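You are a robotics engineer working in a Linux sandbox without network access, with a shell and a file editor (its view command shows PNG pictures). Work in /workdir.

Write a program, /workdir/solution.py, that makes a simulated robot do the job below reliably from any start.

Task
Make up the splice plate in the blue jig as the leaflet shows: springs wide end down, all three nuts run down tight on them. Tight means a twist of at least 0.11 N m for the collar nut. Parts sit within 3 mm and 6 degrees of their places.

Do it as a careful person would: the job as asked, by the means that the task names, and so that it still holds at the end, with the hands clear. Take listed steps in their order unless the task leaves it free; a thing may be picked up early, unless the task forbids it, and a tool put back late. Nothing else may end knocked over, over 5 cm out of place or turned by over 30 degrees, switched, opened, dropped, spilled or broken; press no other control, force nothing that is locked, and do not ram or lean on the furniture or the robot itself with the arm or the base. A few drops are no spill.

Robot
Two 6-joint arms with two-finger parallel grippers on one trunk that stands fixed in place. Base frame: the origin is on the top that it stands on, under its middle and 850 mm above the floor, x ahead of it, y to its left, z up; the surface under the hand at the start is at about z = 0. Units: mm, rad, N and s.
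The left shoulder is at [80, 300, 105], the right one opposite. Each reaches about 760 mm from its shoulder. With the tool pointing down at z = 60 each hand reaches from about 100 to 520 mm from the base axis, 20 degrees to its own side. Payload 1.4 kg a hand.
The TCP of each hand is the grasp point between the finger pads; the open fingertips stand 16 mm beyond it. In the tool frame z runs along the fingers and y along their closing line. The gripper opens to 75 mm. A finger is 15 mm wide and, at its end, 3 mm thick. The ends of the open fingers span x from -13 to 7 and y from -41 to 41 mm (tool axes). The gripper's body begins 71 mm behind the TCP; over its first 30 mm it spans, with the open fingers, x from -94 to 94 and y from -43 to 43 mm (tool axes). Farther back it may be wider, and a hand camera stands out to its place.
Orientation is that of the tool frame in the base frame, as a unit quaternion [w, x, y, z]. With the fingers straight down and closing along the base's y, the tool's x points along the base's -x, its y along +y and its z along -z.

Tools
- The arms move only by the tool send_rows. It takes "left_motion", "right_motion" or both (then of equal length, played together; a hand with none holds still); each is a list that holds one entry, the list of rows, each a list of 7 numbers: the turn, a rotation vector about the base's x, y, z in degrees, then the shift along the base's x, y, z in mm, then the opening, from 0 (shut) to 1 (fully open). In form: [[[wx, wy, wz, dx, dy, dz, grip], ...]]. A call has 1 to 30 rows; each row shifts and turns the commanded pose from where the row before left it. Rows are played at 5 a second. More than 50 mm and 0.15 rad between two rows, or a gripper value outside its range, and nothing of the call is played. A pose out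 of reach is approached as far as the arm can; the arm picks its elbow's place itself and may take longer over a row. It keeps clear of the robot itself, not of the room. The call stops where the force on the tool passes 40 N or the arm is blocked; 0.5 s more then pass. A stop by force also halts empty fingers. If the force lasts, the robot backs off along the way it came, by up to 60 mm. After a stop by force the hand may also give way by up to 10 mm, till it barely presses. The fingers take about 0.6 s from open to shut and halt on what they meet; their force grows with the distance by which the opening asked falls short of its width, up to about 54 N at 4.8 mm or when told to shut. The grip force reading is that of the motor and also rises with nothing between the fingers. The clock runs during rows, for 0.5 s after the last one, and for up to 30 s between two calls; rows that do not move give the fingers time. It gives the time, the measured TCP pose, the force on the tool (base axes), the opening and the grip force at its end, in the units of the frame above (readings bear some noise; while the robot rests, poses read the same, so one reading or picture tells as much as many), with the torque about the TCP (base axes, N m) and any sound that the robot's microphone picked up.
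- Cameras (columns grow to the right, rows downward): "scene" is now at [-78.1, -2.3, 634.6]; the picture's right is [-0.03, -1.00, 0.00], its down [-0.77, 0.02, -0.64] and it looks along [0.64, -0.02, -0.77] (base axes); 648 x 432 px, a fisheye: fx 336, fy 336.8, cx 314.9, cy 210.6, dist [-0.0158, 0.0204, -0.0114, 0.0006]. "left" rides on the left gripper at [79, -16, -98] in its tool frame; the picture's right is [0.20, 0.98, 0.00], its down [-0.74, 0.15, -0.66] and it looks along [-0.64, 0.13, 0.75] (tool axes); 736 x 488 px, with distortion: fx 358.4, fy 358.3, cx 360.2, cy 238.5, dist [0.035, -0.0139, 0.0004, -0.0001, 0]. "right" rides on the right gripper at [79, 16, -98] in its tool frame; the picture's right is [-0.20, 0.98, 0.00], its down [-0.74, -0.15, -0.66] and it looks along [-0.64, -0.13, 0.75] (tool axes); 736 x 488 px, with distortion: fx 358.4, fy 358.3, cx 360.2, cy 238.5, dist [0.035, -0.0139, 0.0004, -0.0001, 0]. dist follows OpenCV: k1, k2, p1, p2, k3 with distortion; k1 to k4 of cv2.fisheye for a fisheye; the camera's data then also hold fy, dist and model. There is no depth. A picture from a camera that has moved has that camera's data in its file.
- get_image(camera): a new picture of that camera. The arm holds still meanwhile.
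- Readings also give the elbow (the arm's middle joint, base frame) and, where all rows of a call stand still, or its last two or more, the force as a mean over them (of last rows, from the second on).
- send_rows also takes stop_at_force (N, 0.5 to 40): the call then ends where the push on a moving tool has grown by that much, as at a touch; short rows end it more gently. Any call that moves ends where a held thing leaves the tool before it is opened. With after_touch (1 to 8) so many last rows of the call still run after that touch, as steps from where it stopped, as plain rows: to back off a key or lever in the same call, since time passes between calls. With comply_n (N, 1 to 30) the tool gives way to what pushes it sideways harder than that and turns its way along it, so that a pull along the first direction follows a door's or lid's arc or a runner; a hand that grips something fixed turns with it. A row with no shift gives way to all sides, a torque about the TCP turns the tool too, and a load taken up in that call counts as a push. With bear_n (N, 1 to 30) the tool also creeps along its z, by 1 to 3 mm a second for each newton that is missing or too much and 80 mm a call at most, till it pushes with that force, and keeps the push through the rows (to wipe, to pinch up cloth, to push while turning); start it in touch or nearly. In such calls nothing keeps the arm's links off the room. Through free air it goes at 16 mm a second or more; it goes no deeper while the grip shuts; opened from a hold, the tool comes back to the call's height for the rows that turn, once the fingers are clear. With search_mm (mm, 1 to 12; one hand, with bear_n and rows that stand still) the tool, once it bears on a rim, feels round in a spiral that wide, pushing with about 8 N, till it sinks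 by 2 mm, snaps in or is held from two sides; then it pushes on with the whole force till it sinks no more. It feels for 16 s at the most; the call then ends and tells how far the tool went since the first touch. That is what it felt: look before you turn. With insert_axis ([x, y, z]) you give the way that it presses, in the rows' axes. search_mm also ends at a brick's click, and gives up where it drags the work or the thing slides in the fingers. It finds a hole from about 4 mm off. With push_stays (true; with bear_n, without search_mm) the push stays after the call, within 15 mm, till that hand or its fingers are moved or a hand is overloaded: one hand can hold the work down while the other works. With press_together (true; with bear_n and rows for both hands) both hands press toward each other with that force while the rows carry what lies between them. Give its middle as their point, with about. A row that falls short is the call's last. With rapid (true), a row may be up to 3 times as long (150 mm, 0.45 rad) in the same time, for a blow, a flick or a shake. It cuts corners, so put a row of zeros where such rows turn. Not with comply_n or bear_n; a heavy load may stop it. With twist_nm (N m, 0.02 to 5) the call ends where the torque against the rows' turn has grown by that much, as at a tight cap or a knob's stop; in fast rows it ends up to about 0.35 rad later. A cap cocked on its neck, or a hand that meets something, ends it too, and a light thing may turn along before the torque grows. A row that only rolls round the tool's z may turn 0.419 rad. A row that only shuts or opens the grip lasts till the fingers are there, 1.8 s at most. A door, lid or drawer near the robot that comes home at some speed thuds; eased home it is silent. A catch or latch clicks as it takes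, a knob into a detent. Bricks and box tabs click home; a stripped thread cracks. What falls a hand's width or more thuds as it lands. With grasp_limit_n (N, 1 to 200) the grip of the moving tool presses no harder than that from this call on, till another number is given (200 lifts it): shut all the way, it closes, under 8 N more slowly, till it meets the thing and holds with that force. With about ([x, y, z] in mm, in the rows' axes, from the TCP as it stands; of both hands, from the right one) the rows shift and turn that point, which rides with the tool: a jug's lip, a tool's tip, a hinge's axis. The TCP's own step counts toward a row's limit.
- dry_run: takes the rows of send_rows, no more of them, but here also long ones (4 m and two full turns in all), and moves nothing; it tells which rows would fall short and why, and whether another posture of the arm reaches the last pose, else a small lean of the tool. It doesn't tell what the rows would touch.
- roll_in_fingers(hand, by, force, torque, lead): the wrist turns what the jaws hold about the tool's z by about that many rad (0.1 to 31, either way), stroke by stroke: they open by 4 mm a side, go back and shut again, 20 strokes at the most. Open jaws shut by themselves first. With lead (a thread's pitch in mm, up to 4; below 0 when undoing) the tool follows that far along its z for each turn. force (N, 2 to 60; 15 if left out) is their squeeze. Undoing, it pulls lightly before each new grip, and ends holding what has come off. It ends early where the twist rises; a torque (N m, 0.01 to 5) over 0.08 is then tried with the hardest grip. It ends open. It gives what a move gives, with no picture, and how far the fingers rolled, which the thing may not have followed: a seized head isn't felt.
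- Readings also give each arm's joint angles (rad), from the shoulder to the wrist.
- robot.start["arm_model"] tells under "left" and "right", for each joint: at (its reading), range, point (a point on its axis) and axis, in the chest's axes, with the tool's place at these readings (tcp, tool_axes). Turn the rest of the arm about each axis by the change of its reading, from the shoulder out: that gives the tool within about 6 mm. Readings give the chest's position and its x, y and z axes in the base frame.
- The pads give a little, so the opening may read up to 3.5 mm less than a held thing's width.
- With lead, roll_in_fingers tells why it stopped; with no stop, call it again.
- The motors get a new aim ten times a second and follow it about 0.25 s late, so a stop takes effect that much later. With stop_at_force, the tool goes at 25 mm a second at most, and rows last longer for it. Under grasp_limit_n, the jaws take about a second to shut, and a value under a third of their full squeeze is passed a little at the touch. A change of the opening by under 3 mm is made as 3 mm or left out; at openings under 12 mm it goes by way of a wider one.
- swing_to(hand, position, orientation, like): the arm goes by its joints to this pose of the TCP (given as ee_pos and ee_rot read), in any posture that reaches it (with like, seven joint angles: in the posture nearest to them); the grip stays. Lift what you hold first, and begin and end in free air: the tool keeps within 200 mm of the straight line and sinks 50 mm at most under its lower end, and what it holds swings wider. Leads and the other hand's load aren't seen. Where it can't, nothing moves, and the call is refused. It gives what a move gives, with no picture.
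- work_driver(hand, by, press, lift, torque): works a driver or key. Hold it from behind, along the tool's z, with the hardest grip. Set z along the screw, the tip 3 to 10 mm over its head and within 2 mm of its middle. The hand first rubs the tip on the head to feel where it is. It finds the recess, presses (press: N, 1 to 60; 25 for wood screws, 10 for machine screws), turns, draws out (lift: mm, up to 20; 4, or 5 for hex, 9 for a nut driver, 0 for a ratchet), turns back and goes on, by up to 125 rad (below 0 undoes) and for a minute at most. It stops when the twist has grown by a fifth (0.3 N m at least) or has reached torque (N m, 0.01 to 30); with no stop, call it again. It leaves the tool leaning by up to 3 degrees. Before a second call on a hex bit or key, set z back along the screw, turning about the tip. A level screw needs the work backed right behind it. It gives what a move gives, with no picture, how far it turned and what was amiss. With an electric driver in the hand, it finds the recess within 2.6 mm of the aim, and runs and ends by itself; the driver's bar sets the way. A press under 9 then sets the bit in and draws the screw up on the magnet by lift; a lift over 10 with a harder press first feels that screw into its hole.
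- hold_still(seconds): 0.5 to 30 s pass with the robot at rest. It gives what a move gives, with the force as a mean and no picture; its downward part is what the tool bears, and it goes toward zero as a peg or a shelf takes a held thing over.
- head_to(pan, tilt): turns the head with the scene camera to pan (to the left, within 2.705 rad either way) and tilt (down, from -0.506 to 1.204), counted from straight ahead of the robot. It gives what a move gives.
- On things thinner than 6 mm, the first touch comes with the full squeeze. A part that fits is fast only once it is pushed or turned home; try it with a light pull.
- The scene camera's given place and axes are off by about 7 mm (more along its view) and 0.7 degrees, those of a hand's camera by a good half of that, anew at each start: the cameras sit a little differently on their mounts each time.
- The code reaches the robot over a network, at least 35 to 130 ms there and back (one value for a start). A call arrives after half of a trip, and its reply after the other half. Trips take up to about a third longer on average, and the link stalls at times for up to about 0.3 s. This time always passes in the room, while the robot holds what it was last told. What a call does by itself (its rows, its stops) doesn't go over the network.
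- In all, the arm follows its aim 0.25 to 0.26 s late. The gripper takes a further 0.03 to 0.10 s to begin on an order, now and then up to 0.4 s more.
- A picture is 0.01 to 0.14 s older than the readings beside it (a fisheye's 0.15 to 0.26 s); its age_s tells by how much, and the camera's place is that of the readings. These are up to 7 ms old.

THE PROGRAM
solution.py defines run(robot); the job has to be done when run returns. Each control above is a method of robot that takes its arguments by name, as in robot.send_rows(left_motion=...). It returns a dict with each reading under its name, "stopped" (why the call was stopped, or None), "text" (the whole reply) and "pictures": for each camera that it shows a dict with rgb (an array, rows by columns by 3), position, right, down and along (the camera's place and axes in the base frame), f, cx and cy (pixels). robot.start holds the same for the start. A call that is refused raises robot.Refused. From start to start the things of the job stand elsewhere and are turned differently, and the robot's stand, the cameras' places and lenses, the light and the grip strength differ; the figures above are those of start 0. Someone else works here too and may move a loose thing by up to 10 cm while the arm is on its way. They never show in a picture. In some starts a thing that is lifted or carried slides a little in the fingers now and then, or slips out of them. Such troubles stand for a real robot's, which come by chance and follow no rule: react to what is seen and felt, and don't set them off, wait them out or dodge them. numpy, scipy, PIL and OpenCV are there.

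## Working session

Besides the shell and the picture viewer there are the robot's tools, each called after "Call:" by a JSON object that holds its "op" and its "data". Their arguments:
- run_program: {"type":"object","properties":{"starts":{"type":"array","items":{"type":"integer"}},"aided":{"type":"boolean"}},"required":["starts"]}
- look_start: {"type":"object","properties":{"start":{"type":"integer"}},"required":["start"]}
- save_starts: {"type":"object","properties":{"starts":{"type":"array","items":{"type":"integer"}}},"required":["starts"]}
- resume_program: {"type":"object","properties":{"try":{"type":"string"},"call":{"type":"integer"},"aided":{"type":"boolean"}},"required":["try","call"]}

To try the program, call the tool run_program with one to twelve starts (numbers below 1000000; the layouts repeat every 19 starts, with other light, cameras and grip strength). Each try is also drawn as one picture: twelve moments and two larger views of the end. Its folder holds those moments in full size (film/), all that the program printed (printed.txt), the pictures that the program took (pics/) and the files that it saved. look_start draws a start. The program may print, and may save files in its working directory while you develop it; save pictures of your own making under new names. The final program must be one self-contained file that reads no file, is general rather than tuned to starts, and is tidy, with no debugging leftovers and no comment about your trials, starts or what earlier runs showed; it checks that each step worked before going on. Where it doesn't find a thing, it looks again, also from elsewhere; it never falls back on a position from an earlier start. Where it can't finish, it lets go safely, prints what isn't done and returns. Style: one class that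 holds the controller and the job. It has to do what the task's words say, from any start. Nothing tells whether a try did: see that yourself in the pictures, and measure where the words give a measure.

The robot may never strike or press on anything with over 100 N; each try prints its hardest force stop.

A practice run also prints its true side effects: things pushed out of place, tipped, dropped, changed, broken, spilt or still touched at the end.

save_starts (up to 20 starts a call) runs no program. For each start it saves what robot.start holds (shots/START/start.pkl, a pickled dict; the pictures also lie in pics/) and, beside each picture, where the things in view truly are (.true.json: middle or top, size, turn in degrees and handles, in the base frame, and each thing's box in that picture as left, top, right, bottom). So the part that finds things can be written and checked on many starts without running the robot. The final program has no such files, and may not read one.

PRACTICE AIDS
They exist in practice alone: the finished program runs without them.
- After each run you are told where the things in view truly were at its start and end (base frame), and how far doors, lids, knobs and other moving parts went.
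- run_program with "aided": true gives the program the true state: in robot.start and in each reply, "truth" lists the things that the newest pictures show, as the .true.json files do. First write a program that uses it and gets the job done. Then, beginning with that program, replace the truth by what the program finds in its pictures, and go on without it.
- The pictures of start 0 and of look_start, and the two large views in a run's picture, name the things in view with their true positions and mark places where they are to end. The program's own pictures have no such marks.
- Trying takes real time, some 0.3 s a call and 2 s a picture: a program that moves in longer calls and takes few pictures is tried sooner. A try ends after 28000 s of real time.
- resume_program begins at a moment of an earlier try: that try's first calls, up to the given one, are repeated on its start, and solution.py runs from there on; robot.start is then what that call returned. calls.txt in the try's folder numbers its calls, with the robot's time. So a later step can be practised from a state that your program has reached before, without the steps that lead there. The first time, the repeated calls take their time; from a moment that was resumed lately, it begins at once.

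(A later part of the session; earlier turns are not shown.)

```bash
cd /workdir; cat src/50_job.py src/55_motion.py src/60_plan.py
```

```text
# ------------------------------------------------------------------------------------------ job

class SpliceJob:
    """Drives both arms through the leaflet's steps, checking each with the hand cameras."""

    def __init__(self, robot):
        self.robot = robot
        self.reading = robot.start
        self.stand = np.eye(4)
        self.state = np.zeros(3 + 2 * len(ERROR_SIGMAS))
        self.covariance = np.diag(np.r_[12.0, 12.0, 2.0, ERROR_SIGMAS, ERROR_SIGMAS] ** 2)
        self.arms = []
        for index, side in enumerate(('left', 'right')):
            first = 3 + index * len(ERROR_SIGMAS)
            arm = SimpleNamespace(side=side, base=np.array(robot.start['arm_model'][side]['point'][0][:2]),
                                  errors=slice(first, first + len(ERROR_SIGMAS)), trim=np.eye(4), grip=1.0,
                                  calibrated=False, held=None, parked=False, last_view=pose_of(EZ * 999))
            arm.mount = inverse(self.read_pose(arm)) @ camera_pose(robot.start['pictures'][side])
            self.arms.append(arm)
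        self.loose, self.fitted = [], []

    # ------------------------------------------------------------------ readings and calibration

    def read_pose(self, arm):
        w, x, y, z = self.reading[f'{arm.side}_ee_rot']
        return pose_of(self.reading[f'{arm.side}_ee_pos'], Rotation.from_quat([x, y, z, w]).as_matrix())

    def opening(self, arm):
        return self.reading[f'{arm.side}_width']

    def footing(self, state):
        """The robot's base frame within the jig's frame."""
        return pose_of((*state[:2], 0), spin(2, np.radians(state[2]))) @ self.stand

    def modelled(self, arm, joints, state):
        errors = state[arm.errors]
        true = tool_pose(arm.base, joints + joint_errors(joints, errors))
        return self.footing(state) @ true @ pose_of(errors[10:])

    def tool(self, arm):
        """Where the tool truly is."""
        return arm.trim @ self.modelled(arm, joints_for(arm.base, self.read_pose(arm)), self.state)

    def joints_at(self, arm, pose):
        """The joint readings at which the tool truly has this pose."""
        errors = self.state[arm.errors]
        true = joints_for(arm.base, inverse(arm.trim @ self.footing(self.state)) @ pose @ pose_of(-errors[10:]))
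        return true - joint_errors(true - joint_errors(true, errors), errors)

    def look(self, arm):
        """Takes a picture with the hand's camera and corrects the arm's model by what is fixed in it."""
        picture = self.robot.get_image(camera=arm.side)['pictures'][arm.side]
        arm.trim = np.eye(4)
        view = make_view(picture, arm.mount)
        self.mask_gripper(view, self.opening(arm))
        view.arm = arm
        self.register(view)
        arm.last_view = view.tool
        return view

    @staticmethod
    def mask_gripper(view, opening):
        """Marks what the gripper hides in a view whose pose is still that in the tool frame."""
        rail = [(x, y, z) for x in (10, -95) for y in (-opening / 2 - 26, opening / 2 + 26) for z in (-57, -68)]
        solids = [finger_corners(opening, side)[:, i:i + 2].reshape(-1, 3)
                  for side in (-1, 1) for i in range(len(FINGER_Z) - 1)]
        for corners in solids + [rail]:
            cv2.fillConvexPoly(view.clear, cv2.convexHull(project(view, corners).round().astype(np.int32)), 0)
        view.clear = cv2.erode(view.clear, np.ones((9, 9), np.uint8))

    def calibrate_mount(self, arm, pictures):
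        """Finds how the camera sits on the hand from pictures of the open fingers."""
        edges = finger_edges(self.opening(arm))
        views = [make_view(picture, arm.mount) for picture in pictures]
        grain = cv2.GaussianBlur(np.mean([view.grain for view in views], 0), (0, 0), 1.2)
        right, down, along = arm.mount[:3, :3].T
        _, shift = max((best_shifts(views[0], edges, shift_grid(11, 0.5, (right, down)) + depth * along, grain)[0]
                        for depth in np.arange(-12, 12.1, 3)), key=lambda best: best[0])
        fingers = fit_pose(views, lambda view, pose: placed(pose, edges), pose_of(shift), np.eye(4),
                           spread(5, 5, 5, 0.3, 0.3, 0.3), (4, 3, 2, 2, 2))
        if max(support(view, placed(fingers, edges))[0] for view in views) < 0.4:
            return False
        arm.mount = inverse(fingers) @ arm.mount
        return True

    def register(self, view):
        """Sets the view's pose by the jig and the board in it: one Kalman update of the arm's model."""
        arm = view.arm
        joints = joints_for(arm.base, self.read_pose(arm))
        expected = self.modelled(arm, joints, self.state)
        slopes = np.zeros((6, len(self.state)))
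        for index in [0, 1, 2, *range(arm.errors.start, arm.errors.stop)]:
            changed = self.modelled(arm, joints, self.state + 0.01 * np.eye(len(self.state))[index])
            slopes[:, index] = step_between(expected, changed) / 0.01
        doubt = slopes @ self.covariance @ slopes.T + np.diag(np.square([1.0, 1.0, 1.0, 0.3, 0.3, 0.3]))
        stiffness = np.linalg.inv(doubt)
        view.pose = expected @ arm.mount
        eye, solid = view.pose[:3, 3], self.screen(arm, expected)
        board = unhidden(board_edges(), eye, solid, 300)
        border, fine = unhidden(blue_edges(eye), eye, solid, 60), unhidden(jig_edges(), eye, solid, 60)
        blue, green = blueness(view), greenness(view)
        widest = np.clip(4 * np.sqrt(np.trace(doubt[:3, :3])), 20, 60)
        tool = expected
        for reach in [*np.geomspace(widest, 5, 2 + int(widest / 10)), 3, 2, 2]:
            sets = (((border, blue), (board, green)) if reach > 4 else ((fine, None), (board, None)))
            found = [find_edges(view, edges, reach, shade) for edges, shade in sets]
            found = [(points, distance, -gradient) for points, distance, gradient in found]
            step, information = solve_step(found, tool[:3, 3], stiffness, step_between(expected, tool), reach / 2.5)
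            tool = nudged(tool, step)
            view.pose = tool @ arm.mount
        view.anchored = support(view, fine)
        if arm.calibrated or view.anchored[0] > 0.45:
            gain = self.covariance @ slopes.T
            self.state = self.state + gain @ stiffness @ step_between(expected, tool)
            self.covariance -= gain @ information @ np.linalg.inv(np.eye(6) + doubt @ information) @ gain.T
            arm.trim = tool @ inverse(self.modelled(arm, joints, self.state))
        view.tool = self.tool(arm)
        view.pose = view.tool @ arm.mount
        view.doubt = np.linalg.inv(stiffness + information)
        view.opening = self.opening(arm)

    def screen(self, arm, tool, but=None):
        """The solid of all that is known to hide things from a hand's camera."""
        things = [(thing.kind, thing.pose) for thing in self.fitted if thing is not but]
        if arm.held and arm.held is not but:
            things.append((arm.held.kind, tool @ arm.held.pose))

        def solid(points):
            return np.min([jig_solid(points), leaflet_solid(points) - 4]
                          + [kind.solid(apply(inverse(pose), points)) - 1 for kind, pose in things], 0)
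        return solid

    # ------------------------------------------------------------------------------------ motion

    def play(self, arm, steps, **options):
        """Plays steps of the tool in the base frame; tells whether they all ran."""
        rows = [[*map(float, step[3:]), *map(float, step[:3]), float(arm.grip)] for step in steps]
        for first in range(0, len(rows), 30):
            self.reading = self.robot.send_rows(**{f'{arm.side}_motion': [rows[first:first + 30]]}, **options)
            if self.reading['stopped']:
                return False
        return True

    def step_to(self, arm, pose):
        return step_between(self.read_pose(arm), tool_pose(arm.base, self.joints_at(arm, pose)))

    def glide(self, arm, pose, pace=20.0, rest=0, **options):
        """Moves the tool straight to a pose, by pace mm a row."""
        step = self.step_to(arm, pose)
        count = int(max(np.linalg.norm(step[:3]) / pace, np.linalg.norm(step[3:]) / min(pace / 2, 8))) + 1
        return self.play(arm, [step / count] * count + [STILL] * rest, **options)

    def settle(self, arm, pose, within=0.7, tries=5):
        """Works off what friction and sag leave between the tool and a pose."""
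        for _ in range(tries):
            step = self.step_to(arm, pose)
            miss = max(np.linalg.norm(step[:3] * [1, 1, 0.6]), 1.5 * np.linalg.norm(step[3:]))
            if miss < within:
                break
            if miss > 8:
                self.glide(arm, pose, 8, rest=1)
            else:
                self.play(arm, [step * max(0.55, 1 - 1 / miss), STILL])

    def sweep(self, arm, *poses):
        """Moves through poses with all joints turning evenly."""
        joints, path = joints_for(arm.base, self.read_pose(arm)), []
        for pose in poses:
            goal = self.joints_at(arm, pose)
            path += [tool_pose(arm.base, joints + share * (goal - joints)) for share in np.linspace(0, 1, 61)]
            joints = goal
        steps, last = [], path[0]
        for pose in path:
            step = step_between(last, pose)
            if np.linalg.norm(step[:3]) > 25 or np.linalg.norm(step[3:]) > 4.5 or pose is path[-1]:
                steps.append(step)
                last = pose
        return self.play(arm, steps + [STILL])

    def set_opening(self, arm, width, **options):
        arm.grip = np.clip(width / FULL_OPENING, 0, 1)
        self.play(arm, [STILL] * 3, **options)

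    # ---------------------------------------------------------------------------------- planning

    def fixed_room(self, points):
        """How far points are from the leaflet, the jig, the wooden rests, the robot and the bench's clutter."""
        outskirts = np.maximum(-about_board(points), points[..., 2] - 105)
        robot = [tube(points - self.base_of(arm), 52, -99, 0, 170) for arm in self.arms]
        return np.min([leaflet_solid(points) - 7, jig_solid(points) - 0.5, rests_solid(points) - 1, outskirts, *robot])

    def parts_about(self, but):
        """Points on all the parts but one."""
        return np.vstack([EZ * -999] + [apply(thing.pose, skin(thing.kind.edges))
                                        for thing in without(self.loose + self.fitted, but)])

    def room(self, arm, poses, opening, but=None):
        """The room that the hand and its load have at these poses, and their height over the board or bench."""
        cloud = np.array([apply(pose, self.outline(arm, opening)) for pose in poses])
        spare, parts = self.fixed_room(cloud), self.parts_about(but)
        for pose in poses:
            near = apply(inverse(pose), parts[np.linalg.norm(parts - pose[:3, 3], axis=1) < 190])
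            spare = min(spare, hand_solid(near, opening).min(initial=99) - 1.5)
            if arm.held and arm.held is not but:
                spare = min(spare, arm.held.kind.solid(apply(inverse(arm.held.pose), near)).min(initial=99))
        return spare, board_solid(cloud).min()

    def strain(self, arm, pose):
        """How awkward a pose is for the arm's joints; infinite beyond their limits."""
        joints = self.joints_at(arm, pose)
        slack = np.degrees(np.minimum(joints - JOINT_LOW, JOINT_HIGH - joints))
        if slack.min() < 0:
            return np.inf
        links = apply(self.footing(self.state), arm_points(arm.base, joints))
        if leaflet_solid(np.vstack([np.linspace(*links[:2], 6), links[2]])).min() < 48:
            return np.inf
        return np.clip(np.array([5, 5, 25, 4, 5, 12]) - slack, 0, None) @ [1, 1, 0.6, 1.5, 1, 0.5]

    def eased(self, arm, pose):
        """The pose, leant outward about the fingertips as far as the wrist's pitch demands."""
        for _ in range(4):
            joints = self.joints_at(arm, pose)
            excess = np.degrees(joints[3] - JOINT_HIGH[3]) + 1
            if excess > 0:
                axis = self.footing(self.state)[:3, :3] @ spin(2, joints[0]) @ -EY
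                pose = nudged(backed(pose, -FINGER_TIP), np.r_[0, 0, 0, excess * axis]) @ pose_of(-EZ * FINGER_TIP)
        return pose

    @staticmethod
    def outline(arm, opening):
        """Points on the hand and on what it holds, in the tool frame."""
        load = [apply(arm.held.pose, skin(arm.held.kind.edges))] if arm.held else []
        return np.vstack([hand_points(round(opening)), *load])

    def free_way(self, arm, poses):
        """The least room on the way through these poses when the joints turn evenly."""
        joints = [self.joints_at(arm, pose) for pose in poses]
        way = [arm.trim @ self.modelled(arm, angles, self.state) for start, end in zip(joints, joints[1:])
               for angles in np.linspace(start, end, 3 + int(np.abs(end - start).max() / 0.05))[1:-1]]
        return min(self.room(arm, way, max(self.opening(arm), arm.grip * FULL_OPENING)))

    def lifted(self, arm, pose):
        """The pose raised till the hand and its load pass over all that stands on the board."""
        lowest = apply(pose, self.outline(arm, self.opening(arm)))[:, 2].min()
        return self.eased(arm, shifted(pose, EZ * max(0.0, TRAVEL_HEIGHT - lowest)))

    def tucked(self, arm, pose):
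        """A pose near the arm's own base, in the same direction and with the same roll."""
        joints = self.joints_at(arm, pose)
        return self.modelled(arm, np.r_[joints[0], TUCKED, joints[5]], self.state)

    def travel(self, arm, goal):
        """Takes the hand to a pose in free air, round the leaflet if need be."""
        def ways_out(pose):
            high = self.lifted(arm, pose)
            back = shifted(high, EX * min(0.0, max(-130.0, 10 - high[0, 3])))
            return [[], [high], [high, back], [high, back, self.tucked(arm, back)], [high, self.tucked(arm, high)]]

        for other in self.arms:
            if other is not arm and not other.parked:
                self.park(other)
        arm.parked = False
        if gap(self.tool(arm), goal) > 80:
            arm.trim = np.eye(4)
        start, goal, best = self.tool(arm), self.eased(arm, goal), (-np.inf, None)
        routes = sorted((out + back[::-1] for out, back in product(ways_out(start), ways_out(goal))), key=len)
        needed = min(12.0, 0.8 * min(self.room(arm, [start, goal], self.opening(arm))))
        for route in routes:
            if all(self.strain(arm, pose) < np.inf for pose in route):
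                best = max(best, (self.free_way(arm, [start, *route, goal]), route), key=lambda way: way[0])
                if best[0] >= needed:
                    break
        return self.sweep(arm, *best[1], goal)

    def park(self, arm):
        arm.parked = True
        joints = np.r_[np.sign(arm.base[1]) * 0.7, TUCKED, 0]
        others = [other.parked for other in self.arms]
        for other in self.arms:
            other.parked = True
        self.travel(arm, self.modelled(arm, joints, self.state))
        for other, parked in zip(self.arms, others):
            other.parked = parked

    def vantage(self, arm, point, distance, swing=0.0):
        """The cost and the pose of the best view of a point, turned by about swing from straight on."""
        aim = apply(arm.mount, distance * unit(np.array([0, -0.33, 1])))
        ahead = bearing(point - apply(self.footing(self.state), [*arm.base, 0]))
        best = (np.inf, None)
        for cost, yaw, lean in sorted((abs(yaw - swing) / 10 + abs(lean) / 3, yaw, lean)
                                      for yaw in range(-90, 91, 15) for lean in range(-20, 51, 10)):
            if cost >= best[0]:
                break
            rotation = pointing(ahead + yaw, lean)
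            pose = pose_of(point - rotation @ aim, rotation)
            cost += self.strain(arm, pose)
            sight = np.linspace(point, apply(pose, arm.mount[:3, 3]), 20)
            if cost < best[0] and leaflet_solid(sight).min() > 5:
                if apply(pose, hand_points(FULL_OPENING))[:, 2].min() > 75 and self.room(arm, [pose], FULL_OPENING)[0] > 12:
                    best = (cost, pose)
        return best

    # ------------------------------------------------------------------------------ getting ready

    def find_jig(self):
        """Draws both hands back and finds the jig with the head's camera."""
        self.first_pictures = self.robot.start['pictures']
        for arm in self.arms:
            pose = self.read_pose(arm)
            joints = joints_for(arm.base, pose)
            self.glide(arm, shifted(pose, EX * min(0.0, 240 - pose[0, 3])), 30)
            self.sweep(arm, tool_pose(arm.base, np.r_[np.sign(arm.base[1]) * 0.7, TUCKED, joints[5]]))
            arm.parked = True
        best = (0.0, None)
        for pan in (0.2, 0.8, -0.5):
            self.reading = self.robot.head_to(pan=pan, tilt=0.9)
            self.reading = self.robot.hold_still(seconds=0.5)
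            picture = self.robot.get_image(camera='scene')['pictures']['scene']
            best = max(best, jig_in(make_view(picture, camera_pose(picture))), key=lambda found: found[0])
            if best[0] > 0.45:
                break
        self.stand = inverse(best[1])
        return best[0]

    def calibrate(self, arm):
        """Learns how the camera sits on the hand and how far the joints' readings are off."""
        pictures = [self.robot.start['pictures'][arm.side]]
        pictures.append(self.robot.get_image(camera=arm.side)['pictures'][arm.side])
        self.calibrate_mount(arm, pictures)
        near = np.clip(apply(self.footing(self.state), [*arm.base, 0])[1], -80, 80)
        good = 0
        for y, distance, swing in ((near / 2, 270, 0), (near, 230, 55), (near, 230, -55), (0, 240, 0), (near, 300, 25)):
            _, pose = self.vantage(arm, np.array([0, y, JIG_TOP]), distance, swing)
            if pose is not None and good < 3:
                self.travel(arm, pose)
                good += self.look(arm).anchored[0] > 0.45
                arm.calibrated = good > 0
        return good
```

```bash
cd /workdir; cat src/65_moves.py src/70_handle.py
```

```text
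    # ---------------------------------------------------------------------------- choosing a move

    def awkwardness(self, arm, pose, opening, thing):
        """The cost of having the hand at a pose by a thing; infinite where it cannot be there."""
        cost = self.strain(arm, pose)
        if cost == np.inf:
            return cost
        spare, ground = self.room(SimpleNamespace(held=None), [pose], opening, thing)
        return cost + 1.5 * max(0.0, 7 - spare) if min(spare, ground) > 0 else np.inf

    def grips(self, thing):
        """The grips that the arms can take on a loose thing, the easiest first."""
        kind, up, found = thing.kind, thing.pose[2, :3], []
        level_line = bearing(up) if 8 < lean_of(thing.pose) < 172 else 0.0
        for way in kind.holds:
            down, depth = -EZ, way.depth
            if lean_of(thing.pose) > 60:
                down, depth = -up, min(depth, apply(thing.pose, EZ * way.level)[2] - lowest(kind, thing.pose) - 0.6)
            for yaw, lean in product(np.arange(0, 360, way.step) + level_line * (way.step < 20), range(-175, 181, 5)):
                rotation = pointing(yaw, lean)
                (_, across, along), (x, _, z) = up @ rotation, down @ rotation
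                if along < -0.6 and abs(across) < 0.33 and way.leans[0] <= abs(lean) <= way.leans[1]:
                    bite = min(way.bite, (depth - max(FINGER_NEAR * x, FINGER_FAR[-1] * x)) / z)
                    pose = pose_of(EZ * way.level - rotation[:, 2] * (FINGER_TIP - bite), rotation)
                    cost = way.cost + np.degrees(np.arccos(min(-along, 1))) / 5 + 25 * abs(across)
                    cost += abs(lean) / (12 if kind is BOLT else 4) * (lean_of(thing.pose) < 60)
                    found += [SimpleNamespace(arm=arm, pose=pose, hold=way, yaw=yaw, lean=lean, opening=way.width + spare,
                                              cost=cost + extra + self.detour(arm, thing.pose @ pose))
                              for arm in self.arms if arm.calibrated for spare, extra in ((19, 0), (11, 4))]
        return sorted(found, key=lambda grip: grip.cost)

    def detour(self, arm, pose):
        """The cost of turning a hand that is already near to this pose; the most for one that is not."""
        step = step_between(arm.last_view, pose)
        return 6.0 if np.linalg.norm(step[:3]) > 90 else min(6.0, np.linalg.norm(step[3:]) / 4)

    def best_grip(self, thing, grips, onward):
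        """The grip that is best both to take and for what comes after it, whose cost onward tells."""
        best = (np.inf, None)
        for grip in grips:
            if grip.cost >= best[0]:
                break
            pose = thing.pose @ grip.pose
            cost = grip.cost + self.strain(grip.arm, backed(pose, 25)) / 2
            if cost < best[0]:
                cost += self.awkwardness(grip.arm, pose, grip.opening, thing)
            if cost < best[0]:
                cost += onward(grip)
            if cost < best[0]:
                best = (cost, grip)
        return best[1]

    def best_goal(self, arm, thing, held, goals, opening):
        """Of the poses for a part that is held so, the cost of the best and that pose."""
        best = (np.inf, None)
        for cost, goal in goals:
            pose = goal @ inverse(held)
            if cost < best[0] and pose[2, 2] < -0.5:
                cost += self.strain(arm, shifted(pose, EZ * 12)) / 2 + abs(self.joints_at(arm, pose)[5])
                if cost < best[0]:
                    cost += self.awkwardness(arm, pose, opening, thing)
                best = min(best, (cost, goal), key=lambda found: found[0])
        return best

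    @staticmethod
    def seats(kind, place):
        """The like poses of a part as it enters its place, each with its cost."""
        height = max(kind.seat, kind.mouth - 20) + 3
        return [(0.0, pose_of((0, place, height), turn(EZ, yaw + 90))) for yaw in range(0, 360, kind.repeat)]

    def relay_spots(self, thing, place):
        """Free points on the board at which the arm nearest to a place in the jig works at ease."""
        arm = self.nearest_arm(np.array([0, place, 0]))
        base, parts, spots = self.base_of(arm), self.parts_about(thing), []
        for x, y in product((-66, -20, 30), range(-390, 391, 30)):
            spot = np.array([x, y, BOARD_TOP])
            spare = min(self.fixed_room(spot + shift_grid(20, 10) + [0, 0, 9]),
                        np.linalg.norm(parts[:, :2] - spot[:2], axis=1).min() - 30)
            if spare > 6 and np.linalg.norm(spot - base) > 170:
                strain = self.strain(arm, pose_of(spot + [0, 0, 22], pointing(bearing(spot - base))))
                spots.append((strain + max(0.0, 25 - spare) / 2 + np.linalg.norm(spot - thing.pose[:3, 3]) / 60, spot))
        return sorted(spots, key=lambda spot: spot[0])

    def nearest_arm(self, point):
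        return min((arm for arm in self.arms if arm.calibrated), key=lambda arm: np.linalg.norm(point - self.base_of(arm)))

    def base_of(self, arm):
        return apply(self.footing(self.state), [*arm.base, 0])

    def lay_goals(self, arm, kind, yaw, tilts, spots):
        """Poses on the spots for a part gripped at this yaw, tilted about the fingers' closing line."""
        goals = []
        for tilt in tilts:
            rotation = turn(EY, tilt) @ turn(EZ, -yaw)
            drop = lowest(kind, pose_of((0, 0, 0), rotation))
            for cost, spot in spots:
                ahead = bearing(spot - self.base_of(arm))
                for heading in (range(0, 360, 30) if abs(tilt) < 60 else (90, 270)):
                    pose = pose_of(spot - [0, 0, drop], turn(EZ, ahead + heading) @ rotation)
                    centre = middle(kind, pose) - pose[:3, 3]
                    goals.append((cost + (abs(tilt) / 4 if abs(tilt) < 60 else 0), shifted(pose, -centre * [1, 1, 0])))
        return sorted(goals, key=lambda goal: goal[0])

    def plan(self, thing, place):
        """The next move for a loose thing: into the jig if it can, else to where it lies better."""
        kind, grips, tilt = thing.kind, self.grips(thing), lean_of(thing.pose)

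        def onward(goals_for, repeat=1):
            known = {}

            def cost(grip):
                key = (grip.arm.side, id(grip.hold), grip.lean, round(grip.yaw) % repeat)
                if key not in known:
                    known[key] = self.best_goal(grip.arm, thing, inverse(grip.pose), goals_for(grip), grip.hold.width + 11)[0]
                return known[key]
            return cost

        if tilt < 8 or kind is WASHER:
            fit = [grip for grip in grips if abs(grip.lean) <= kind.most_lean and grip.hold.width == kind.holds[0].width
                   and (kind is not NUT or grip.arm is self.nearest_arm(np.array([0, place, 0])))]
            grip = self.best_grip(thing, fit, onward(lambda _: self.seats(kind, place), kind.repeat))
            if grip or kind is PLATE:
                return grip and SimpleNamespace(grip=grip, goals=None)
        spots = self.relay_spots(thing, place)
        for tilts in kind.ways_down(tilt):
            def goals_for(grip):
                near = [spot for spot in spots if np.linalg.norm(spot[1] - self.base_of(grip.arm)) < 420]
                return self.lay_goals(grip.arm, kind, grip.yaw, tilts, near[:4])

            grip = self.best_grip(thing, grips, onward(goals_for))
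            if grip:
                return SimpleNamespace(grip=grip, goals=goals_for(grip))
        return None

    # ------------------------------------------------------------------------------------ handling

    def locate(self, view, thing):
        """Measures a loose thing anew in a close picture; tells whether it still lies there."""
        kind = thing.kind
        if kind is PLATE or lean_of(thing.pose) > 8:
            poses = [nudged(thing.pose, np.r_[0, 0, 0, 0, 0, yaw]) for yaw in (-4, 0, 4)]
        else:
            poses = [pose_of(thing.pose[:3, 3], rotation) for rotation in kind.attitudes[0]]
        tilt = 0.7 if lean_of(thing.pose) < 8 else 4
        found = [refined(view, kind, pose, (3, 3, 2, tilt, tilt, 15))
                 for pose in matches(view, kind, poses, shift_grid(10, 1))[:3]]
        best = max(found, key=lambda fit: fit.match, default=None)
        if best is None or best.match < 0.35:
            return False
        thing.pose, thing.match = best.pose, best.match
        return True

    def check_load(self, view, depth_known=False):
        """Measures how the held part lies in the fingers, in which it may have slid."""
        arm, tool = view.arm, view.tool
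        kind, pose = arm.held.kind, tool @ arm.held.pose
        bare = SimpleNamespace(**{**vars(view), 'clear': np.ones_like(view.clear)})
        others = self.screen(arm, tool, arm.held)

        def screen(points):
            return np.minimum(finger_solid(apply(inverse(tool), points), view.opening) - 0.8, others(points))

        slide = unit(-EZ + tool[2, 1] * tool[:3, 1])
        aside = np.cross(tool[:3, 1], slide)
        axes = np.array([aside, tool[:3, 1], slide]).T
        sigmas = (2, 0.5, 0.4 if depth_known else 1.5, 0.7, 2.5, 4 if kind in (BOLT, SPRING) else 0.7)
        best = refined(bare, kind, pose, sigmas, screen, axes)
        if best.match < 0.55:
            depths = np.zeros(1) if depth_known else np.arange(-6, 26 if kind is BOLT else 10, 3.0)
            turns = range(-40, 41, 10) if kind is BOLT else [0]
            starts = [shifted(pose, slide * depth) @ pose_of(rotation=turn(EZ, yaw)) for depth in depths for yaw in turns]
            best.match += 0.04
            for start in matches(bare, kind, starts, shift_grid(7, 0.7, (aside,)), screen)[:4]:
                best = max(best, refined(bare, kind, start, sigmas, screen, axes), key=lambda fit: fit.match)
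        arm.held.match = best.match
        if best.match > 0.3:
            arm.held.pose = inverse(tool) @ best.pose
        return best.match > 0.3

    def holding(self, arm):
        return arm.held is not None and abs(self.opening(arm) - arm.held.width) < 5

    def take(self, thing, place):
        """Picks a loose thing up; returns the move that is planned for it, or None."""
        seen = False
        for _ in range(4):
            move = self.plan(thing, place)
            if move is None:
                return None
            grip, arm = move.grip, move.grip.arm
            step = step_between(self.tool(arm), self.eased(arm, backed(thing.pose @ grip.pose, APPROACH)))
            if seen and np.linalg.norm(step[:3]) < 20 and np.linalg.norm(step[3:]) < 12:
                break
            arm.grip = min(1.0, grip.opening / FULL_OPENING)
            self.travel(arm, backed(thing.pose @ grip.pose, APPROACH))
            seen = self.locate(self.look(arm), thing)
            if not seen:
                return None
        else:
            return None
        before = thing.pose
        self.glide(arm, backed(before @ grip.pose, thing.kind.height - grip.hold.level + grip.hold.bite + 6), 8, rest=1)
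        if not self.locate(self.look(arm), thing):
            return None
        goal = pose_of(middle(thing.kind, thing.pose) - middle(thing.kind, before)) @ before @ grip.pose
        self.advance(arm, goal, goal[:3, 2], stride=3, free=4)
        held = inverse(self.tool(arm)) @ thing.pose
        held[1, 3] -= apply(held, EZ * grip.hold.level)[1]
        self.set_opening(arm, 0, grasp_limit_n=thing.kind.squeeze)
        arm.held = SimpleNamespace(kind=thing.kind, pose=held, width=grip.hold.width)
        self.loose = without(self.loose, thing)
        self.glide(arm, shifted(self.tool(arm), EZ * 30), 6)
        return move

    def push(self, arm, way):
        """The force with which the tool presses along a way."""
        return -way @ self.footing(self.state)[:3, :3] @ self.reading[f'{arm.side}_wrist_force']

    def advance(self, arm, goal, way=-EZ, gate=None, firmness=6.0, stride=2.5, free=0.0):
        """Feels the tool along a way to a pose, and tells how many mm short of it it was stopped.

        The line is held until the gate, that many mm before the goal; from there the parts guide it.
        The strides are longer while more than free mm are left.
        """
        lag, waits, least = 0.0, 0, np.inf
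        left = (goal[:3, 3] - self.tool(arm)[:3, 3]) @ way
        while left > 0.6:
            aside = 0.55 * self.step_to(arm, shifted(goal, -left * way))
            ahead = min(stride, 0.85 * left)
            if free:
                ahead = max(ahead, min(8.0, 0.7 * (left - free)))
            if gate is not None and left - ahead < gate:
                if left > gate - 0.7 and np.linalg.norm(aside[:3]) > 0.35 and waits < 4:
                    ahead, waits = max(0.0, left - gate - 0.5), waits + 1
                elif left < gate - 3:
                    aside *= 0.3
            ran = self.play(arm, [aside + np.r_[ahead * way @ self.footing(self.state)[:3, :3], 0, 0, 0]])
            now = (goal[:3, 3] - self.tool(arm)[:3, 3]) @ way
            lag, left, least = max(0.0, lag + ahead - (left - now)), now, min(least + 0.5, self.push(arm, way))
            if not ran or lag > firmness or (self.push(arm, way) > least + firmness and lag > 1):
                break
        return left

    def release(self, arm, wider=14.0):
        """Opens the fingers and draws the hand back from what it held; returns that thing."""
        thing, arm.held = arm.held, None
        thing.pose = self.tool(arm) @ thing.pose
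        self.set_opening(arm, self.opening(arm) + wider)
        self.glide(arm, backed(self.tool(arm), 25), 6)
        self.glide(arm, self.eased(arm, backed(self.tool(arm), APPROACH - 25)), 10, rest=1)
        return thing

    def lay_down(self, arm, goals):
        """Sets the held part down on the board."""
        self.check_load(self.look(arm))
        _, goal = self.best_goal(arm, arm.held, arm.held.pose, goals, self.opening(arm) + 12)
        self.travel(arm, shifted(goal, EZ * 40) @ inverse(arm.held.pose))
        self.check_load(self.look(arm))
        self.glide(arm, shifted(goal, EZ * 14) @ inverse(arm.held.pose), 8)
        self.advance(arm, shifted(goal, EZ * -8) @ inverse(arm.held.pose), firmness=5)
        thing = self.release(arm)
        self.loose.append(thing)
        return thing

    def bolt_at(self, place):
        return min((thing for thing in self.fitted if thing.kind is BOLT), key=lambda bolt: abs(bolt.pose[1, 3] - place))

    def check_bolt(self, view, bolt):
        """Measures where a bolt in the jig stands."""
        screen = self.screen(view.arm, view.tool, bolt)
        upright = pose_of((*bolt.pose[:2, 3], POCKET_FLOOR), turn(EZ, 90))
        fit = refined(view, BOLT, upright, (1.5, 1.5, 0.3, 1, 1, 2), screen)
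        if fit.match > 0.3:
            bolt.pose = fit.pose
        return fit.match

    def aim(self, kind, place):
        """The point over which a part has to come down."""
        if kind is BOLT:
            return np.array([0.0, place])
        return np.zeros(2) if kind is PLATE else apply(self.bolt_at(place).pose, EZ * BOLT.height)[:2]

    def set_in(self, arm, place):
        """Brings the held part down to its seat; tells whether it got there."""
        kind = arm.held.kind
        _, seat = self.best_goal(arm, arm.held, arm.held.pose, self.seats(kind, place), self.opening(arm) + 12)

        def over(height):
            return pose_of((*self.aim(kind, place), height), seat[:3, :3]) @ inverse(arm.held.pose)

        self.travel(arm, over(kind.mouth + 32))
        view = self.look(arm)
        self.check_load(view)
        for bolt in [thing for thing in self.fitted if thing.kind is BOLT]:
            if kind is not PLATE and abs(bolt.pose[1, 3] - place) < 20:
                self.check_bolt(view, bolt)
        for _ in range(4):
            self.advance(arm, over(kind.mouth + 7), free=3)
            self.check_load(self.look(arm))
            if self.advance(arm, over(kind.mouth - 6), gate=7.5) < 2 or kind is NUT:
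                kind is NUT or self.advance(arm, over(kind.seat - 3), gate=99, free=12)
                return True
            self.glide(arm, over(kind.mouth + 16), 6)
        return False
```

```bash
cd /workdir; cat dev/devjob.py dev/e5.py dev/e6.py dev/lib.py dev/build.sh dev/show.py dev/raw.py dev/tr.py dev/det.py dev/table.py; python dev/table.py
```

```text
# ======================================================================= development harness only
import pickle, time, traceback, os, sys
np.set_printoptions(linewidth=200, suppress=True, precision=2)
KINDS = {'bare bolt': BOLT, 'splice plate': PLATE, 'dished washer': WASHER, 'cone spring': SPRING, 'collar nut': NUT}
TNAME = {k.name: n for n, k in KINDS.items()}
JIGS={0:(280,100),1:(280,100),2:(280,0),3:(280,100),4:(230,50),5:(280,500),6:(230,150),7:(280,50),8:(230,100),9:(280,150),10:(280,100),11:(280,150),12:(230,100),13:(230,0),14:(230,200),15:(230,50),16:(280,150),17:(280,100),18:(280,200)}
START = int(os.getcwd().split('start')[-1].split('_')[0]); J = np.array([*JIGS[START % 19], 0.])
class Logged:
    def __init__(s, robot):
        s._r = robot; s.start = robot.start; s.Refused = robot.Refused; s.log = []; s.views = []
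        s.tr = robot.start.get('truth'); s.n = 0
    def __getattr__(s, name):
        f = getattr(s._r, name)
        def call(**k):
            o = f(**k); s.n += 1
            e = {a: b for a, b in o.items() if a != 'pictures'}
            if o.get('truth'): s.tr = o['truth']
            s.log.append((name, s.n, k, e, 0))
            if 'reach' in o['text'] or 'at its end' in o['text']: say('   SHORT', s.n, [l for l in o['text'].split('\n') if 'reach' in l or 'its end' in l][0][:150])
            if o.get('stopped'): say('   STOP', s.n, name, o['stopped'])
            return o
        return call
    def save(s): pickle.dump(s.log, open('log.pkl', 'wb')); pickle.dump(s.views, open('views.pkl', 'wb'))
LOGF = open('dev.txt', 'w')
def say(*a): print(*a, file=LOGF, flush=True)
def brief(job, arm, tag=''):
    r = job.reading; t = job.tool(arm)
    say(f"{job.robot.n:4d} t={r['time_s']:.0f} {tag:14s}", arm.side[0], t[:3, 3].round(1), (-t[:2, 2] * 57.3).round(1), 'yaw %.0f' % bearing(-t[:3, 0]), 'F', r[arm.side + '_wrist_force'], 'w', r[arm.side + '_width'], r[arm.side + '_gripper_force'])
class Pk(pickle.Pickler):
    def persistent_id(s, o): return o.name if any(o is k for k in KINDS.values()) else None
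class Un(pickle.Unpickler):
    def persistent_load(s, n): return KINDS[TNAME[n]]
def checkpoint(job, tag):
    job.play(job.arms[0], [STILL])
    Pk(open(f'ck_{tag}.pkl', 'wb')).dump({k: v for k, v in job.__dict__.items() if k != 'robot'}); say('CHECKPOINT', tag, job.robot.n); job.robot.save()
def restore(R, path):
    job = Dev.__new__(Dev); job.__dict__.update(Un(open(path, 'rb')).load()); job.robot = R; job.reading = R.start; return job
def note(job): say('    ', [l for l in job.reading['text'].split('\n') if not l.startswith(('left_', 'right_', 'time_s', 'chest', 'head', 'truth'))])
def vs(job, kind, pose):
    c = middle(kind, pose); T = [t for t in job.robot.tr or [] if t['name'] == TNAME[kind.name]]
    o = f"{kind.name} {c.round(1)} lean {lean_of(pose):.1f} yaw {bearing(pose[:3, 0]):.0f}"
    if T:
        t = min(T, key=lambda t: np.linalg.norm(t['centre'] - J - c)); o += f" | true {t['centre'] - J} tilt {t['tilt']} yaw {t['yaw']}"
    return o
class Dev(SpliceJob):
    def look(self, arm):
        before = arm.trim @ np.eye(4); arm.trim = np.eye(4); t0 = self.tool(arm); arm.trim = before; t1 = self.tool(arm)
        v = super().look(arm); R = self.robot
        R.views.append(dict(n=R.n, side=arm.side, pose=v.pose, tool=v.tool, opening=v.opening, anchored=v.anchored, doubt=v.doubt, truth=R.tr, mount=arm.mount,
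                            held=arm.held and (arm.held.kind.name, arm.held.pose), fitted=[(t.kind.name, t.pose) for t in self.fitted],
                            loose=[(t.kind.name, t.pose) for t in self.loose], tag=sys._getframe(1).f_code.co_name, jump=step_between(t0, v.tool)))
        v.n = R.n; v.jump = step_between(t1, v.tool)
        return v
    def locate(self, view, thing, *a, **k):
        o = super().locate(view, thing, *a, **k); say(f'{view.n:4d}  locate', o, '%.2f' % thing.match, vs(self, thing.kind, thing.pose)); return o
    def check_load(self, view, *a, **k):
        h = view.arm.held; b = h.pose; o = super().check_load(view, *a, **k)
        say(f'{view.n:4d}  load %.2f' % h.match, 'd', step_between(b, h.pose).round(1), vs(self, h.kind, view.tool @ h.pose), 'jump', view.jump[:3].round(1)); return o
    def check_bolt(self, view, bolt):
        o = super().check_bolt(view, bolt); say(f'{view.n:4d}  bolt %.2f' % o, vs(self, BOLT, bolt.pose)); return o
    def advance(self, arm, goal, *a, **k):
        n = self.robot.n; o = super().advance(arm, goal, *a, **k); say(f'{self.robot.n:4d}  adv {self.robot.n - n} short {o:.1f} miss', step_between(goal, self.tool(arm)).round(1), 'F', self.reading[arm.side + '_wrist_force']); return o
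    def plan(self, thing, place):
        m = super().plan(thing, place); g = m and m.grip
        say(f'{self.robot.n:4d}  plan', thing.kind.name, place, g and (g.arm.side, 'lean', g.lean, 'lvl', g.hold.level, 'open', g.opening, 'direct' if m.goals is None else 'relay')); return m
def run(robot):
    R = Logged(robot); job = restore(R, RESUME) if RESUME else Dev(R)
    try: main(R, job)
    except Exception: say(traceback.format_exc()); print('EXC')
    R.save()
RESUME = None
def main(R, job):
    T0 = pickle.load(open('/workdir/dev/truth19.pkl', 'rb'))[START % 19]
    say('jig', job.find_jig())
    for arm in job.arms: say('cal', job.calibrate(arm))
    for t in T0:
        k = KINDS[t['name']]; job.loose.append(SimpleNamespace(kind=k, pose=pose_of(t['centre'] - J - EZ * k.height / 2, turn(EZ, t['yaw'])), match=1))
    arm = job.arms[0]; arm.grip = 28 / 75; rot = pointing(-70)
    job.travel(arm, pose_of((0, 100, 90), pointing(-90))); job.look(arm); job.advance(arm, pose_of((0, 100, 60), pointing(-90)), free=3); job.look(arm)
    for i in range(12):
        job.play(arm, [np.r_[0, 0, -1.2, 0, 0, 0]]); brief(job, arm, 'touch')
        if job.push(arm, -EZ) > 14: break
    job.look(arm); brief(job, arm, 'looked'); job.glide(arm, shifted(job.tool(arm), EZ * 40))
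    for kind in (BOLT, PLATE, WASHER, SPRING, NUT):
        for place in [0] if kind is PLATE else POCKETS:
            thing = max([t for t in job.loose if t.kind is kind], key=lambda t: t.pose[1, 3])
            for _ in range(3):
                move = job.take(thing, place)
                if move is None:
                    t = min([t for t in R.tr if t['name'] == TNAME[kind.name]], key=lambda t: np.linalg.norm(t['centre'] - J - thing.pose[:3, 3]))
                    thing.pose = pose_of(t['centre'] - J - EZ * kind.height / 2, turn(EZ, t['yaw'])); say('no take', t); continue
                arm = move.grip.arm; brief(job, arm, 'taken')
                if move.goals is None: break
                thing = job.lay_down(arm, move.goals)
            ok = job.set_in(arm, place); brief(job, arm, f'set_in {ok}')
            if kind is NUT or not ok:
                job.check_load(job.look(arm)); checkpoint(job, 'end'); return
            thing = job.release(arm); job.fitted.append(thing); say('    rest', vs(job, kind, thing.pose))
        checkpoint(job, kind.name)
def main(R, job):
    T0 = pickle.load(open('/workdir/dev/truth19.pkl', 'rb'))[START % 19]
    say('jig', job.find_jig())
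    job.calibrate(job.arms[0])
    for t in T0:
        k = KINDS[t['name']]; job.loose.append(SimpleNamespace(kind=k, pose=pose_of(t['centre'] - J - EZ * k.height / 2, turn(EZ, t['yaw'])), match=1))
    place = 0
    for kind in (BOLT, PLATE, WASHER, SPRING, NUT):
        thing = max([t for t in job.loose if t.kind is kind], key=lambda t: t.pose[1, 3])
        for _ in range(4):
            move = job.take(thing, place)
            if move is None or not job.holding(move.grip.arm):
                t = min([t for t in R.tr if t['name'] == TNAME[kind.name]], key=lambda t: np.linalg.norm(t['centre'] - J - thing.pose[:3, 3]))
                thing.pose = pose_of(t['centre'] - J - EZ * kind.height / 2, turn(EZ, t['yaw'])); say('no take', t); job.arms[0].held = None
                job.loose = without(job.loose, thing) + [thing]; continue
            arm = move.grip.arm; brief(job, arm, 'taken')
            if move.goals is None: break
            thing = job.lay_down(arm, move.goals)
        if kind is NUT:
            checkpoint(job, 'nutheld')
            if START == 16: aim = job.aim; job.aim = lambda k, p: aim(k, p) + [1.5, 0]
        ok = job.set_in(arm, place); brief(job, arm, f'set_in {ok}')
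        if kind is NUT: break
        thing = job.release(arm); job.fitted.append(thing); say('    rest', vs(job, kind, thing.pose))
    job.__dict__.pop('aim', 0); job.check_load(job.look(arm)); checkpoint(job, 'nutset')
    def tell(tag):
        brief(job, arm, tag); note(job); say('    ', job.reading['left_wrist_torque'], [(t['name'][-6:], t['centre'] - J, t['tilt'], t['yaw']) for t in R.tr if t['name'] in KINDS and np.abs((t['centre'] - J)[:2]).max() < 30])
    tell('start')
    if START == 9:
        job.play(arm, [np.r_[0, 0, -0.07, 0, 0, -15]] * 6, bear_n=4); tell('own turn')
    for i in range(12):
        job.reading = R.roll_in_fingers(hand='left', by=6.3, force=15, torque=0.15, lead=1.75); tell('roll')
        if i in (0, 4): job.look(arm)
        if 'twist' in job.reading['text'] and i > 6: break
    job.look(arm); checkpoint(job, 'end')
import glob,pickle,json,sys,os
sys.path.insert(0,'/workdir/dev')
from mont import mont
_src=''.join(open(_f).read() for _f in sorted(glob.glob('/workdir/src/*.py'))); open('/tmp/_src.py','w').write(_src); exec(compile(_src,'/tmp/_src.py','exec'))
def qm(q): return Rotation.from_quat([q[1],q[2],q[3],q[0]]).as_matrix()
def loadpic(f):
    d=json.load(open(f+'.json')); d['rgb']=cv2.imread(f+'.png')[...,::-1]; return d
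def frames(run):
    L=pickle.load(open(run+'/log.pkl','rb')); fs=sorted(glob.glob(run+'/pics/*.png'),key=lambda f:int(os.path.basename(f).split('_')[0])); fs=[f[:-4] for f in fs if '/000_' not in f]
    j=0;out=[];last=None
    for n,t,k,e,dt in L:
        if n=='get_image': out.append((fs[j],k['camera'],last,t)); j+=1
        elif 'left_ee_pos' in e: last=e
    return out
def overlay(view,edges,k=3,box=None,color=(0,0,255),pad=15,size=None):
    im=np.clip(np.exp(view.log)-25,0,255); im=(255*(im/255)**.75).astype(np.uint8)[...,::-1]
    uv=project(view,edges[:,:3]) if len(edges) else np.zeros((0,2))
    if box is None:
        c=(uv.min(0)+uv.max(0))/2; r=(uv.max(0)-uv.min(0)).max()/2+pad; box=[*(c-r),*(c+r)]
    if size: k=size/(box[2]-box[0])
    M=np.array([[k,0,-box[0]*k],[0,k,-box[1]*k]],float)
    o=cv2.warpAffine(np.ascontiguousarray(im),M,(int(round((box[2]-box[0])*k)),int(round((box[3]-box[1])*k))),flags=cv2.INTER_CUBIC)
    for p in uv:
        if abs(p).max()<2000: cv2.circle(o,tuple(((p-box[:2])*k*16).astype(int)),14,color,-1,cv2.LINE_AA,4)
    return o
np.set_printoptions(linewidth=200,suppress=True,precision=2)
KINDS={'bare bolt':BOLT,'splice plate':PLATE,'dished washer':WASHER,'cone spring':SPRING,'collar nut':NUT}
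BYNAME={k.name:k for k in KINDS.values()}
def recs(run):
    V=pickle.load(open(run+'/views.pkl','rb')); fs=sorted([f[:-4] for f in glob.glob(run+'/pics/*.png') if '/000_' not in f],key=lambda f:int(os.path.basename(f).split('_')[0]))
    L=[i for n,i,k,e,dt in pickle.load(open(run+'/log.pkl','rb')) if n=='get_image']; m=dict(zip(L,fs[len(fs)-len(L):]))
    for v in V: v['file']=m[v['n']]
    return V
def loadview(r):
    v=make_view(loadpic(r['file']),r['mount']); SpliceJob.mask_gripper(v,r['opening']); v.pose=r['pose']; v.tool=r['tool']; v.opening=r['opening']; v.doubt=r['doubt']; v.rec=r; v.anchored=r['anchored']; return v
JIGS={0:(280,100),1:(280,100),2:(280,0),3:(280,100),4:(230,50),5:(280,500),6:(230,150),7:(280,50),8:(230,100),9:(280,150),10:(280,100),11:(280,150),12:(230,100),13:(230,0),14:(230,200),15:(230,50),16:(280,150),17:(280,100),18:(280,200)}
def jig_of(run): return np.array([*JIGS[int(run.rstrip('/').split('start')[-1])%19],0.])
#!/bin/bash
# build.sh [experiment file]: concatenates src (+ experiment) into solution.py
cd /workdir
cat src/*.py > /tmp/sol.py
if [ -n "$1" ]; then cat dev/devjob.py "$1" >> /tmp/sol.py; fi
python -c "import ast;ast.parse(open('/tmp/sol.py').read())" && cp /tmp/sol.py solution.py && wc -l solution.py
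# show.py run n n ... : pictures of calls n with what the program believed (fixtures cyan, things red)
from lib import *
import argparse
a=argparse.ArgumentParser(); a.add_argument('run'); a.add_argument('n',nargs='+',type=int); a.add_argument('-z',action='store_true'); a.add_argument('-s',type=float,default=.66); a.add_argument('-c',type=int,default=3); a.add_argument('-p',action='store_true'); a=a.parse_args()
V={r['n']:r for r in recs('/workdir/runs/'+a.run)}; ims=[]
for n in a.n:
    r=V[n]; v=loadview(r)
    E=[board_edges(),jig_edges()]+[part_edges(v,BYNAME[k],p) for k,p in r['fitted']+r.get('loose',[])]
    if r['held']: E.append(part_edges(v,BYNAME[r['held'][0]],r['tool']@r['held'][1]))
    E=np.vstack(E)[:0 if a.p else None]
    if a.z:
        c=project(v,apply(r['tool'],[0,0,30])); im=overlay(v,E,box=[c[0]-120,c[1]-140,c[0]+120,c[1]+100],size=int(736*a.s))
    else: im=overlay(v,E,k=a.s,box=[0,0,736,488])
    cv2.putText(im,str(n),(3,13),0,.45,(0,255,255),1); ims.append(im)
mont(ims,cols=min(a.c,len(ims)))
# raw.py run side n0 n1 : raw calls
import pickle,sys,numpy as np
np.set_printoptions(linewidth=200,suppress=True,precision=1)
run,side,a,b=sys.argv[1],{'l':'left','r':'right'}[sys.argv[2]],int(sys.argv[3]),int(sys.argv[4])
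for name,n,k,e,_ in pickle.load(open(f'/workdir/runs/{run}/log.pkl','rb')):
    if a<=n<=b and side+'_ee_pos' in e:
        m=k.get(side+'_motion'); s=np.sum(m[0],0) if m else None
        print(n,'%.1f'%e['time_s'],'cmd',s[3:6] if m else k,'pos',np.array(e[side+'_ee_pos']),'F',np.array(e[side+'_wrist_force']),'T',e[side+'_wrist_torque'],'w',e[side+'_width'],e['stopped'] or '')
# tr.py run side name n0 n1 : truth of nearest thing of that name to the tool, per call, in read tool frame too
import pickle,sys,numpy as np
from scipy.spatial.transform import Rotation as Ro
np.set_printoptions(linewidth=200,suppress=True,precision=1)
run,side,nm,a,b=sys.argv[1],{'l':'left','r':'right'}[sys.argv[2]],sys.argv[3],int(sys.argv[4]),int(sys.argv[5])
for name,n,k,e,_ in pickle.load(open(f'/workdir/runs/{run}/log.pkl','rb')):
    if a<=n<=b and side+'_ee_pos' in e:
        p=np.array(e[side+'_ee_pos']); q=e[side+'_ee_rot']; R=Ro.from_quat([*q[1:],q[0]]).as_matrix()
        T=[t for t in e.get('truth',[]) if nm in t['name']]; t=min(T,key=lambda t:np.linalg.norm(t['centre']-p)) if T else None
        yaw=np.degrees(np.arctan2(-R[1,0],-R[0,0]))
        print(n,'%.0f'%e['time_s'],p,'yaw %.0f'%yaw,'F',np.array(e[side+'_wrist_force']),'w',e[side+'_width'],t and ('| %s tilt %s yaw %.0f rel %s %.0f'%(np.array(t['centre']).astype(int),t['tilt'],t['yaw'],(t['centre']-p)@R,(t['yaw']-yaw+180)%360-180)),e['stopped'] or '')
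from lib import *
import time
def grounds(spot):
    pts=spot*[1,1,0]+shift_grid(24,12)+[0,0,6]; on=board_solid(pts)<0
    g=[12.]*int(on.any())+[0.]*int((~on).any())
    if (rests_solid(spot*[1,1,0]+shift_grid(12,6)+[0,0,16])<0).any(): g.append(21.)
    return g
for run in sys.argv[1:]:
    run='/workdir/runs/'+run; J=jig_of(run); out=[]; t0=time.time(); n=0
    for r in recs(run):
        if r['tag']=='cal': continue
        v=loadview(r); T=[t for t in r['truth'] if t['name'] in KINDS and t['name']!='splice plate']; hit=set()
        for sp in busy_spots(v):
            if jig_solid(sp*[1,1,0]+[0,0,5])<8: continue
            th=recognise(v,sp,[BOLT,NUT,SPRING,WASHER],grounds(sp)); n+=1
            if th.kind is None: continue
            c=middle(th.kind,th.pose); i=min(range(len(T)),key=lambda i:np.linalg.norm(T[i]['centre']-J-c)) if T else None
            e=np.linalg.norm(T[i]['centre']-J-c) if T else 99
            if e<30:
                t=T[i]; ok=KINDS[t['name']] is th.kind and abs(lean_of(th.pose)-t['tilt'])<12 and e<9
                out.append(('ok' if ok else 'BAD',th.kind.name,th.match,r['n'],t['name'],t['tilt'],round(lean_of(th.pose)),c-(T[i]['centre']-J),th.share,np.linalg.norm(c-v.pose[:3,3])))
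                if ok: hit.add(i)
            else: out.append(('none',th.kind.name,th.match,r['n'],c.round()))
        for i,t in enumerate(T):
            c=t['centre']-J
            if i not in hit and np.linalg.norm(c-v.pose[:3,3])<330 and in_sight(v,project(v,c+np.array([[0,0,0],[18,0,0],[-18,0,0],[0,18,0],[0,-18,0],[0,0,t['size'][2]/2]]))).all(): print('  MISS',r['n'],t['name'],c,t['tilt'])
    print(run,n,round(time.time()-t0),'s')
    for k in ('bolt','nut','spring','washer'): print(' ok',k,np.sort([o[2] for o in out if o[0]=='ok' and o[1]==k]).round(2))
    print(' none',[(o[1],round(float(o[2]),2),o[3],o[4][:2].tolist()) for o in sorted(out,key=lambda o:-o[2]) if o[0]=='none'][:5])
    for o in out:
        if o[0]=='BAD' and o[2]>.45: print('  ',o[1],'%.2f'%o[2],*o[3:8],'%.2f %.0f'%o[8:])
from lib import *
def table(s):
    T={}
    for f in glob.glob(f'/workdir/shots/{s}/pics/*.true.json')+glob.glob(f'/workdir/shots/{s}/*.true.json'):
        d=json.load(open(f)); d=d if isinstance(d,list) else d.get('things',d)
        for t in d:
            if t['name'] in KINDS: T[(t['name'],*t['centre'])]=t
    for f in glob.glob(f'/workdir/runs/009_start{s}/seen.pkl'):
        for t in pickle.load(open(f,'rb')): T[(t['name'],*t['centre'])]=t
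    return list(T.values())
if __name__=='__main__':
  for s in range(19):
    J=np.array([*JIGS[s],0]); o=''
    for n in ('bare bolt','cone spring','collar nut'):
        o+=' '+n.split()[1][0].upper()+':'+''.join('(%d,%d%s)'%(*(t['centre']-J)[:2],(' z%d t%d'%(t['centre'][2],t['tilt'])) if t['tilt']>3 or t['foot_top_z'][0]<6 else '') for t in table(s) if t['name']==n)
    print(s,JIGS[s],o)
  print(table(0)[0])
0 (280, 100)  B:(-56,230)(-74,314)(-70,112) S:(64,-268)(89,-324)(70,-385) N:(35,-195)(140,-320)(-48,-413)
1 (280, 100)  B:(188,452 z6 t90)(177,260)(71,-40) S:(-99,-219)(191,-275)(115,-439 z17 t27) N:(23,-200)(210,-352)(193,-441 z7 t0)
2 (280, 0)  B:(189,313)(225,266)(-58,162) S:(-90,-5)(70,-320)(108,-435 z18 t35) N:(-68,-121)(140,-320)
3 (280, 100)  B:(181,308)(122,443 z26 t0) S:(62,-247)(70,-320)(205,-338) N:(40,-165)(125,-333)(140,-385)
4 (230, 50)  B:(104,443 z26 t0)(222,270)(186,362) S:(70,-255)(70,-320)(146,-412) N:(-80,-135)(140,-320)(202,-396)
5 (280, 500)  B:(161,327)(-56,201)(-57,337) S:(64,-267)(70,-320)(80,-414) N:(-45,-204)(140,-320)(-64,-438 z7 t0)
6 (230, 150)  B:(164,319)(140,242) S:(70,-255)(70,-320)(177,-449 z11 t0) N:(-78,-139)(58,-363)(238,-364)
7 (280, 50)  B:(155,242)(-85,335)(-80,262) S:(57,-193)(65,-305)(92,-423) N:(-71,-82)(115,-324)(152,-422)
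8 (230, 100)  B:(195,400)(156,286)(163,346) S:(70,-255)(171,-318)(199,-390) N:(117,-269)(118,-333)(138,-435 z13 t36)
9 (280, 150)  B:(-73,211)(166,407)(-67,26) S:(70,-255)(77,-342)(90,-392) N:(-94,-219)(140,-320)(231,-406)
10 (280, 100)  B:(60,304)(194,305)(-68,317) S:(199,-253)(82,-335)(54,-401) N:(219,-307)(52,-218)(138,-438 z7 t0)
11 (280, 150)  B:(-69,221)(164,478 z6 t90)(192,285) S:(70,-255)(70,-320)(73,-404) N:(68,-201)(150,-319)(123,-460 z7 t180)
12 (230, 100)  B:(132,365)(172,267)(60,372) S:(55,-278)(217,-328)(71,-414) N:(140,-255)(205,-407)(123,-400)
13 (230, 0)  B:(162,466 z6 t90)(212,279) S:(70,-255)(70,-320)(70,-385) N:(117,-243)(177,-320)(154,-411)
14 (230, 200)  B:(219,289)(-84,282)(-72,118) S:(70,-255)(70,-320)(70,-385) N:(-30,-174)(140,-320)(219,-424)
15 (230, 50)  B:(-64,168)(193,360)(211,274) S:(70,-255)(61,-347)(209,-384) N:(-51,-166)(161,-369)
16 (280, 150)  B:(165,251)(-58,298)(170,349) S:(93,-249)(70,-320)(100,-439 z17 t28) N:(67,-36)(60,-372)(213,-434 z13 t40)
17 (280, 100)  B:(-99,234)(173,412) S:(-66,-196)(69,-338)(70,-385) N:(62,-193)(172,-318)(114,-414)
18 (280, 200)  B:(144,235)(66,-41)(-88,198) S:(83,-252)(73,-311)(74,-438 z17 t29) N:(34,-173)(127,-331)(219,-460 z7 t180)
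{'name': 'splice plate', 'centre': [280.0, 393.0, 27.0], 'size': [250.0, 48.0, 6.0], 'yaw': -90.0, 'tilt': 0, 'foot_top_z': [24.0, 30.0], 'box': [311, -6, 744, 165]}
```

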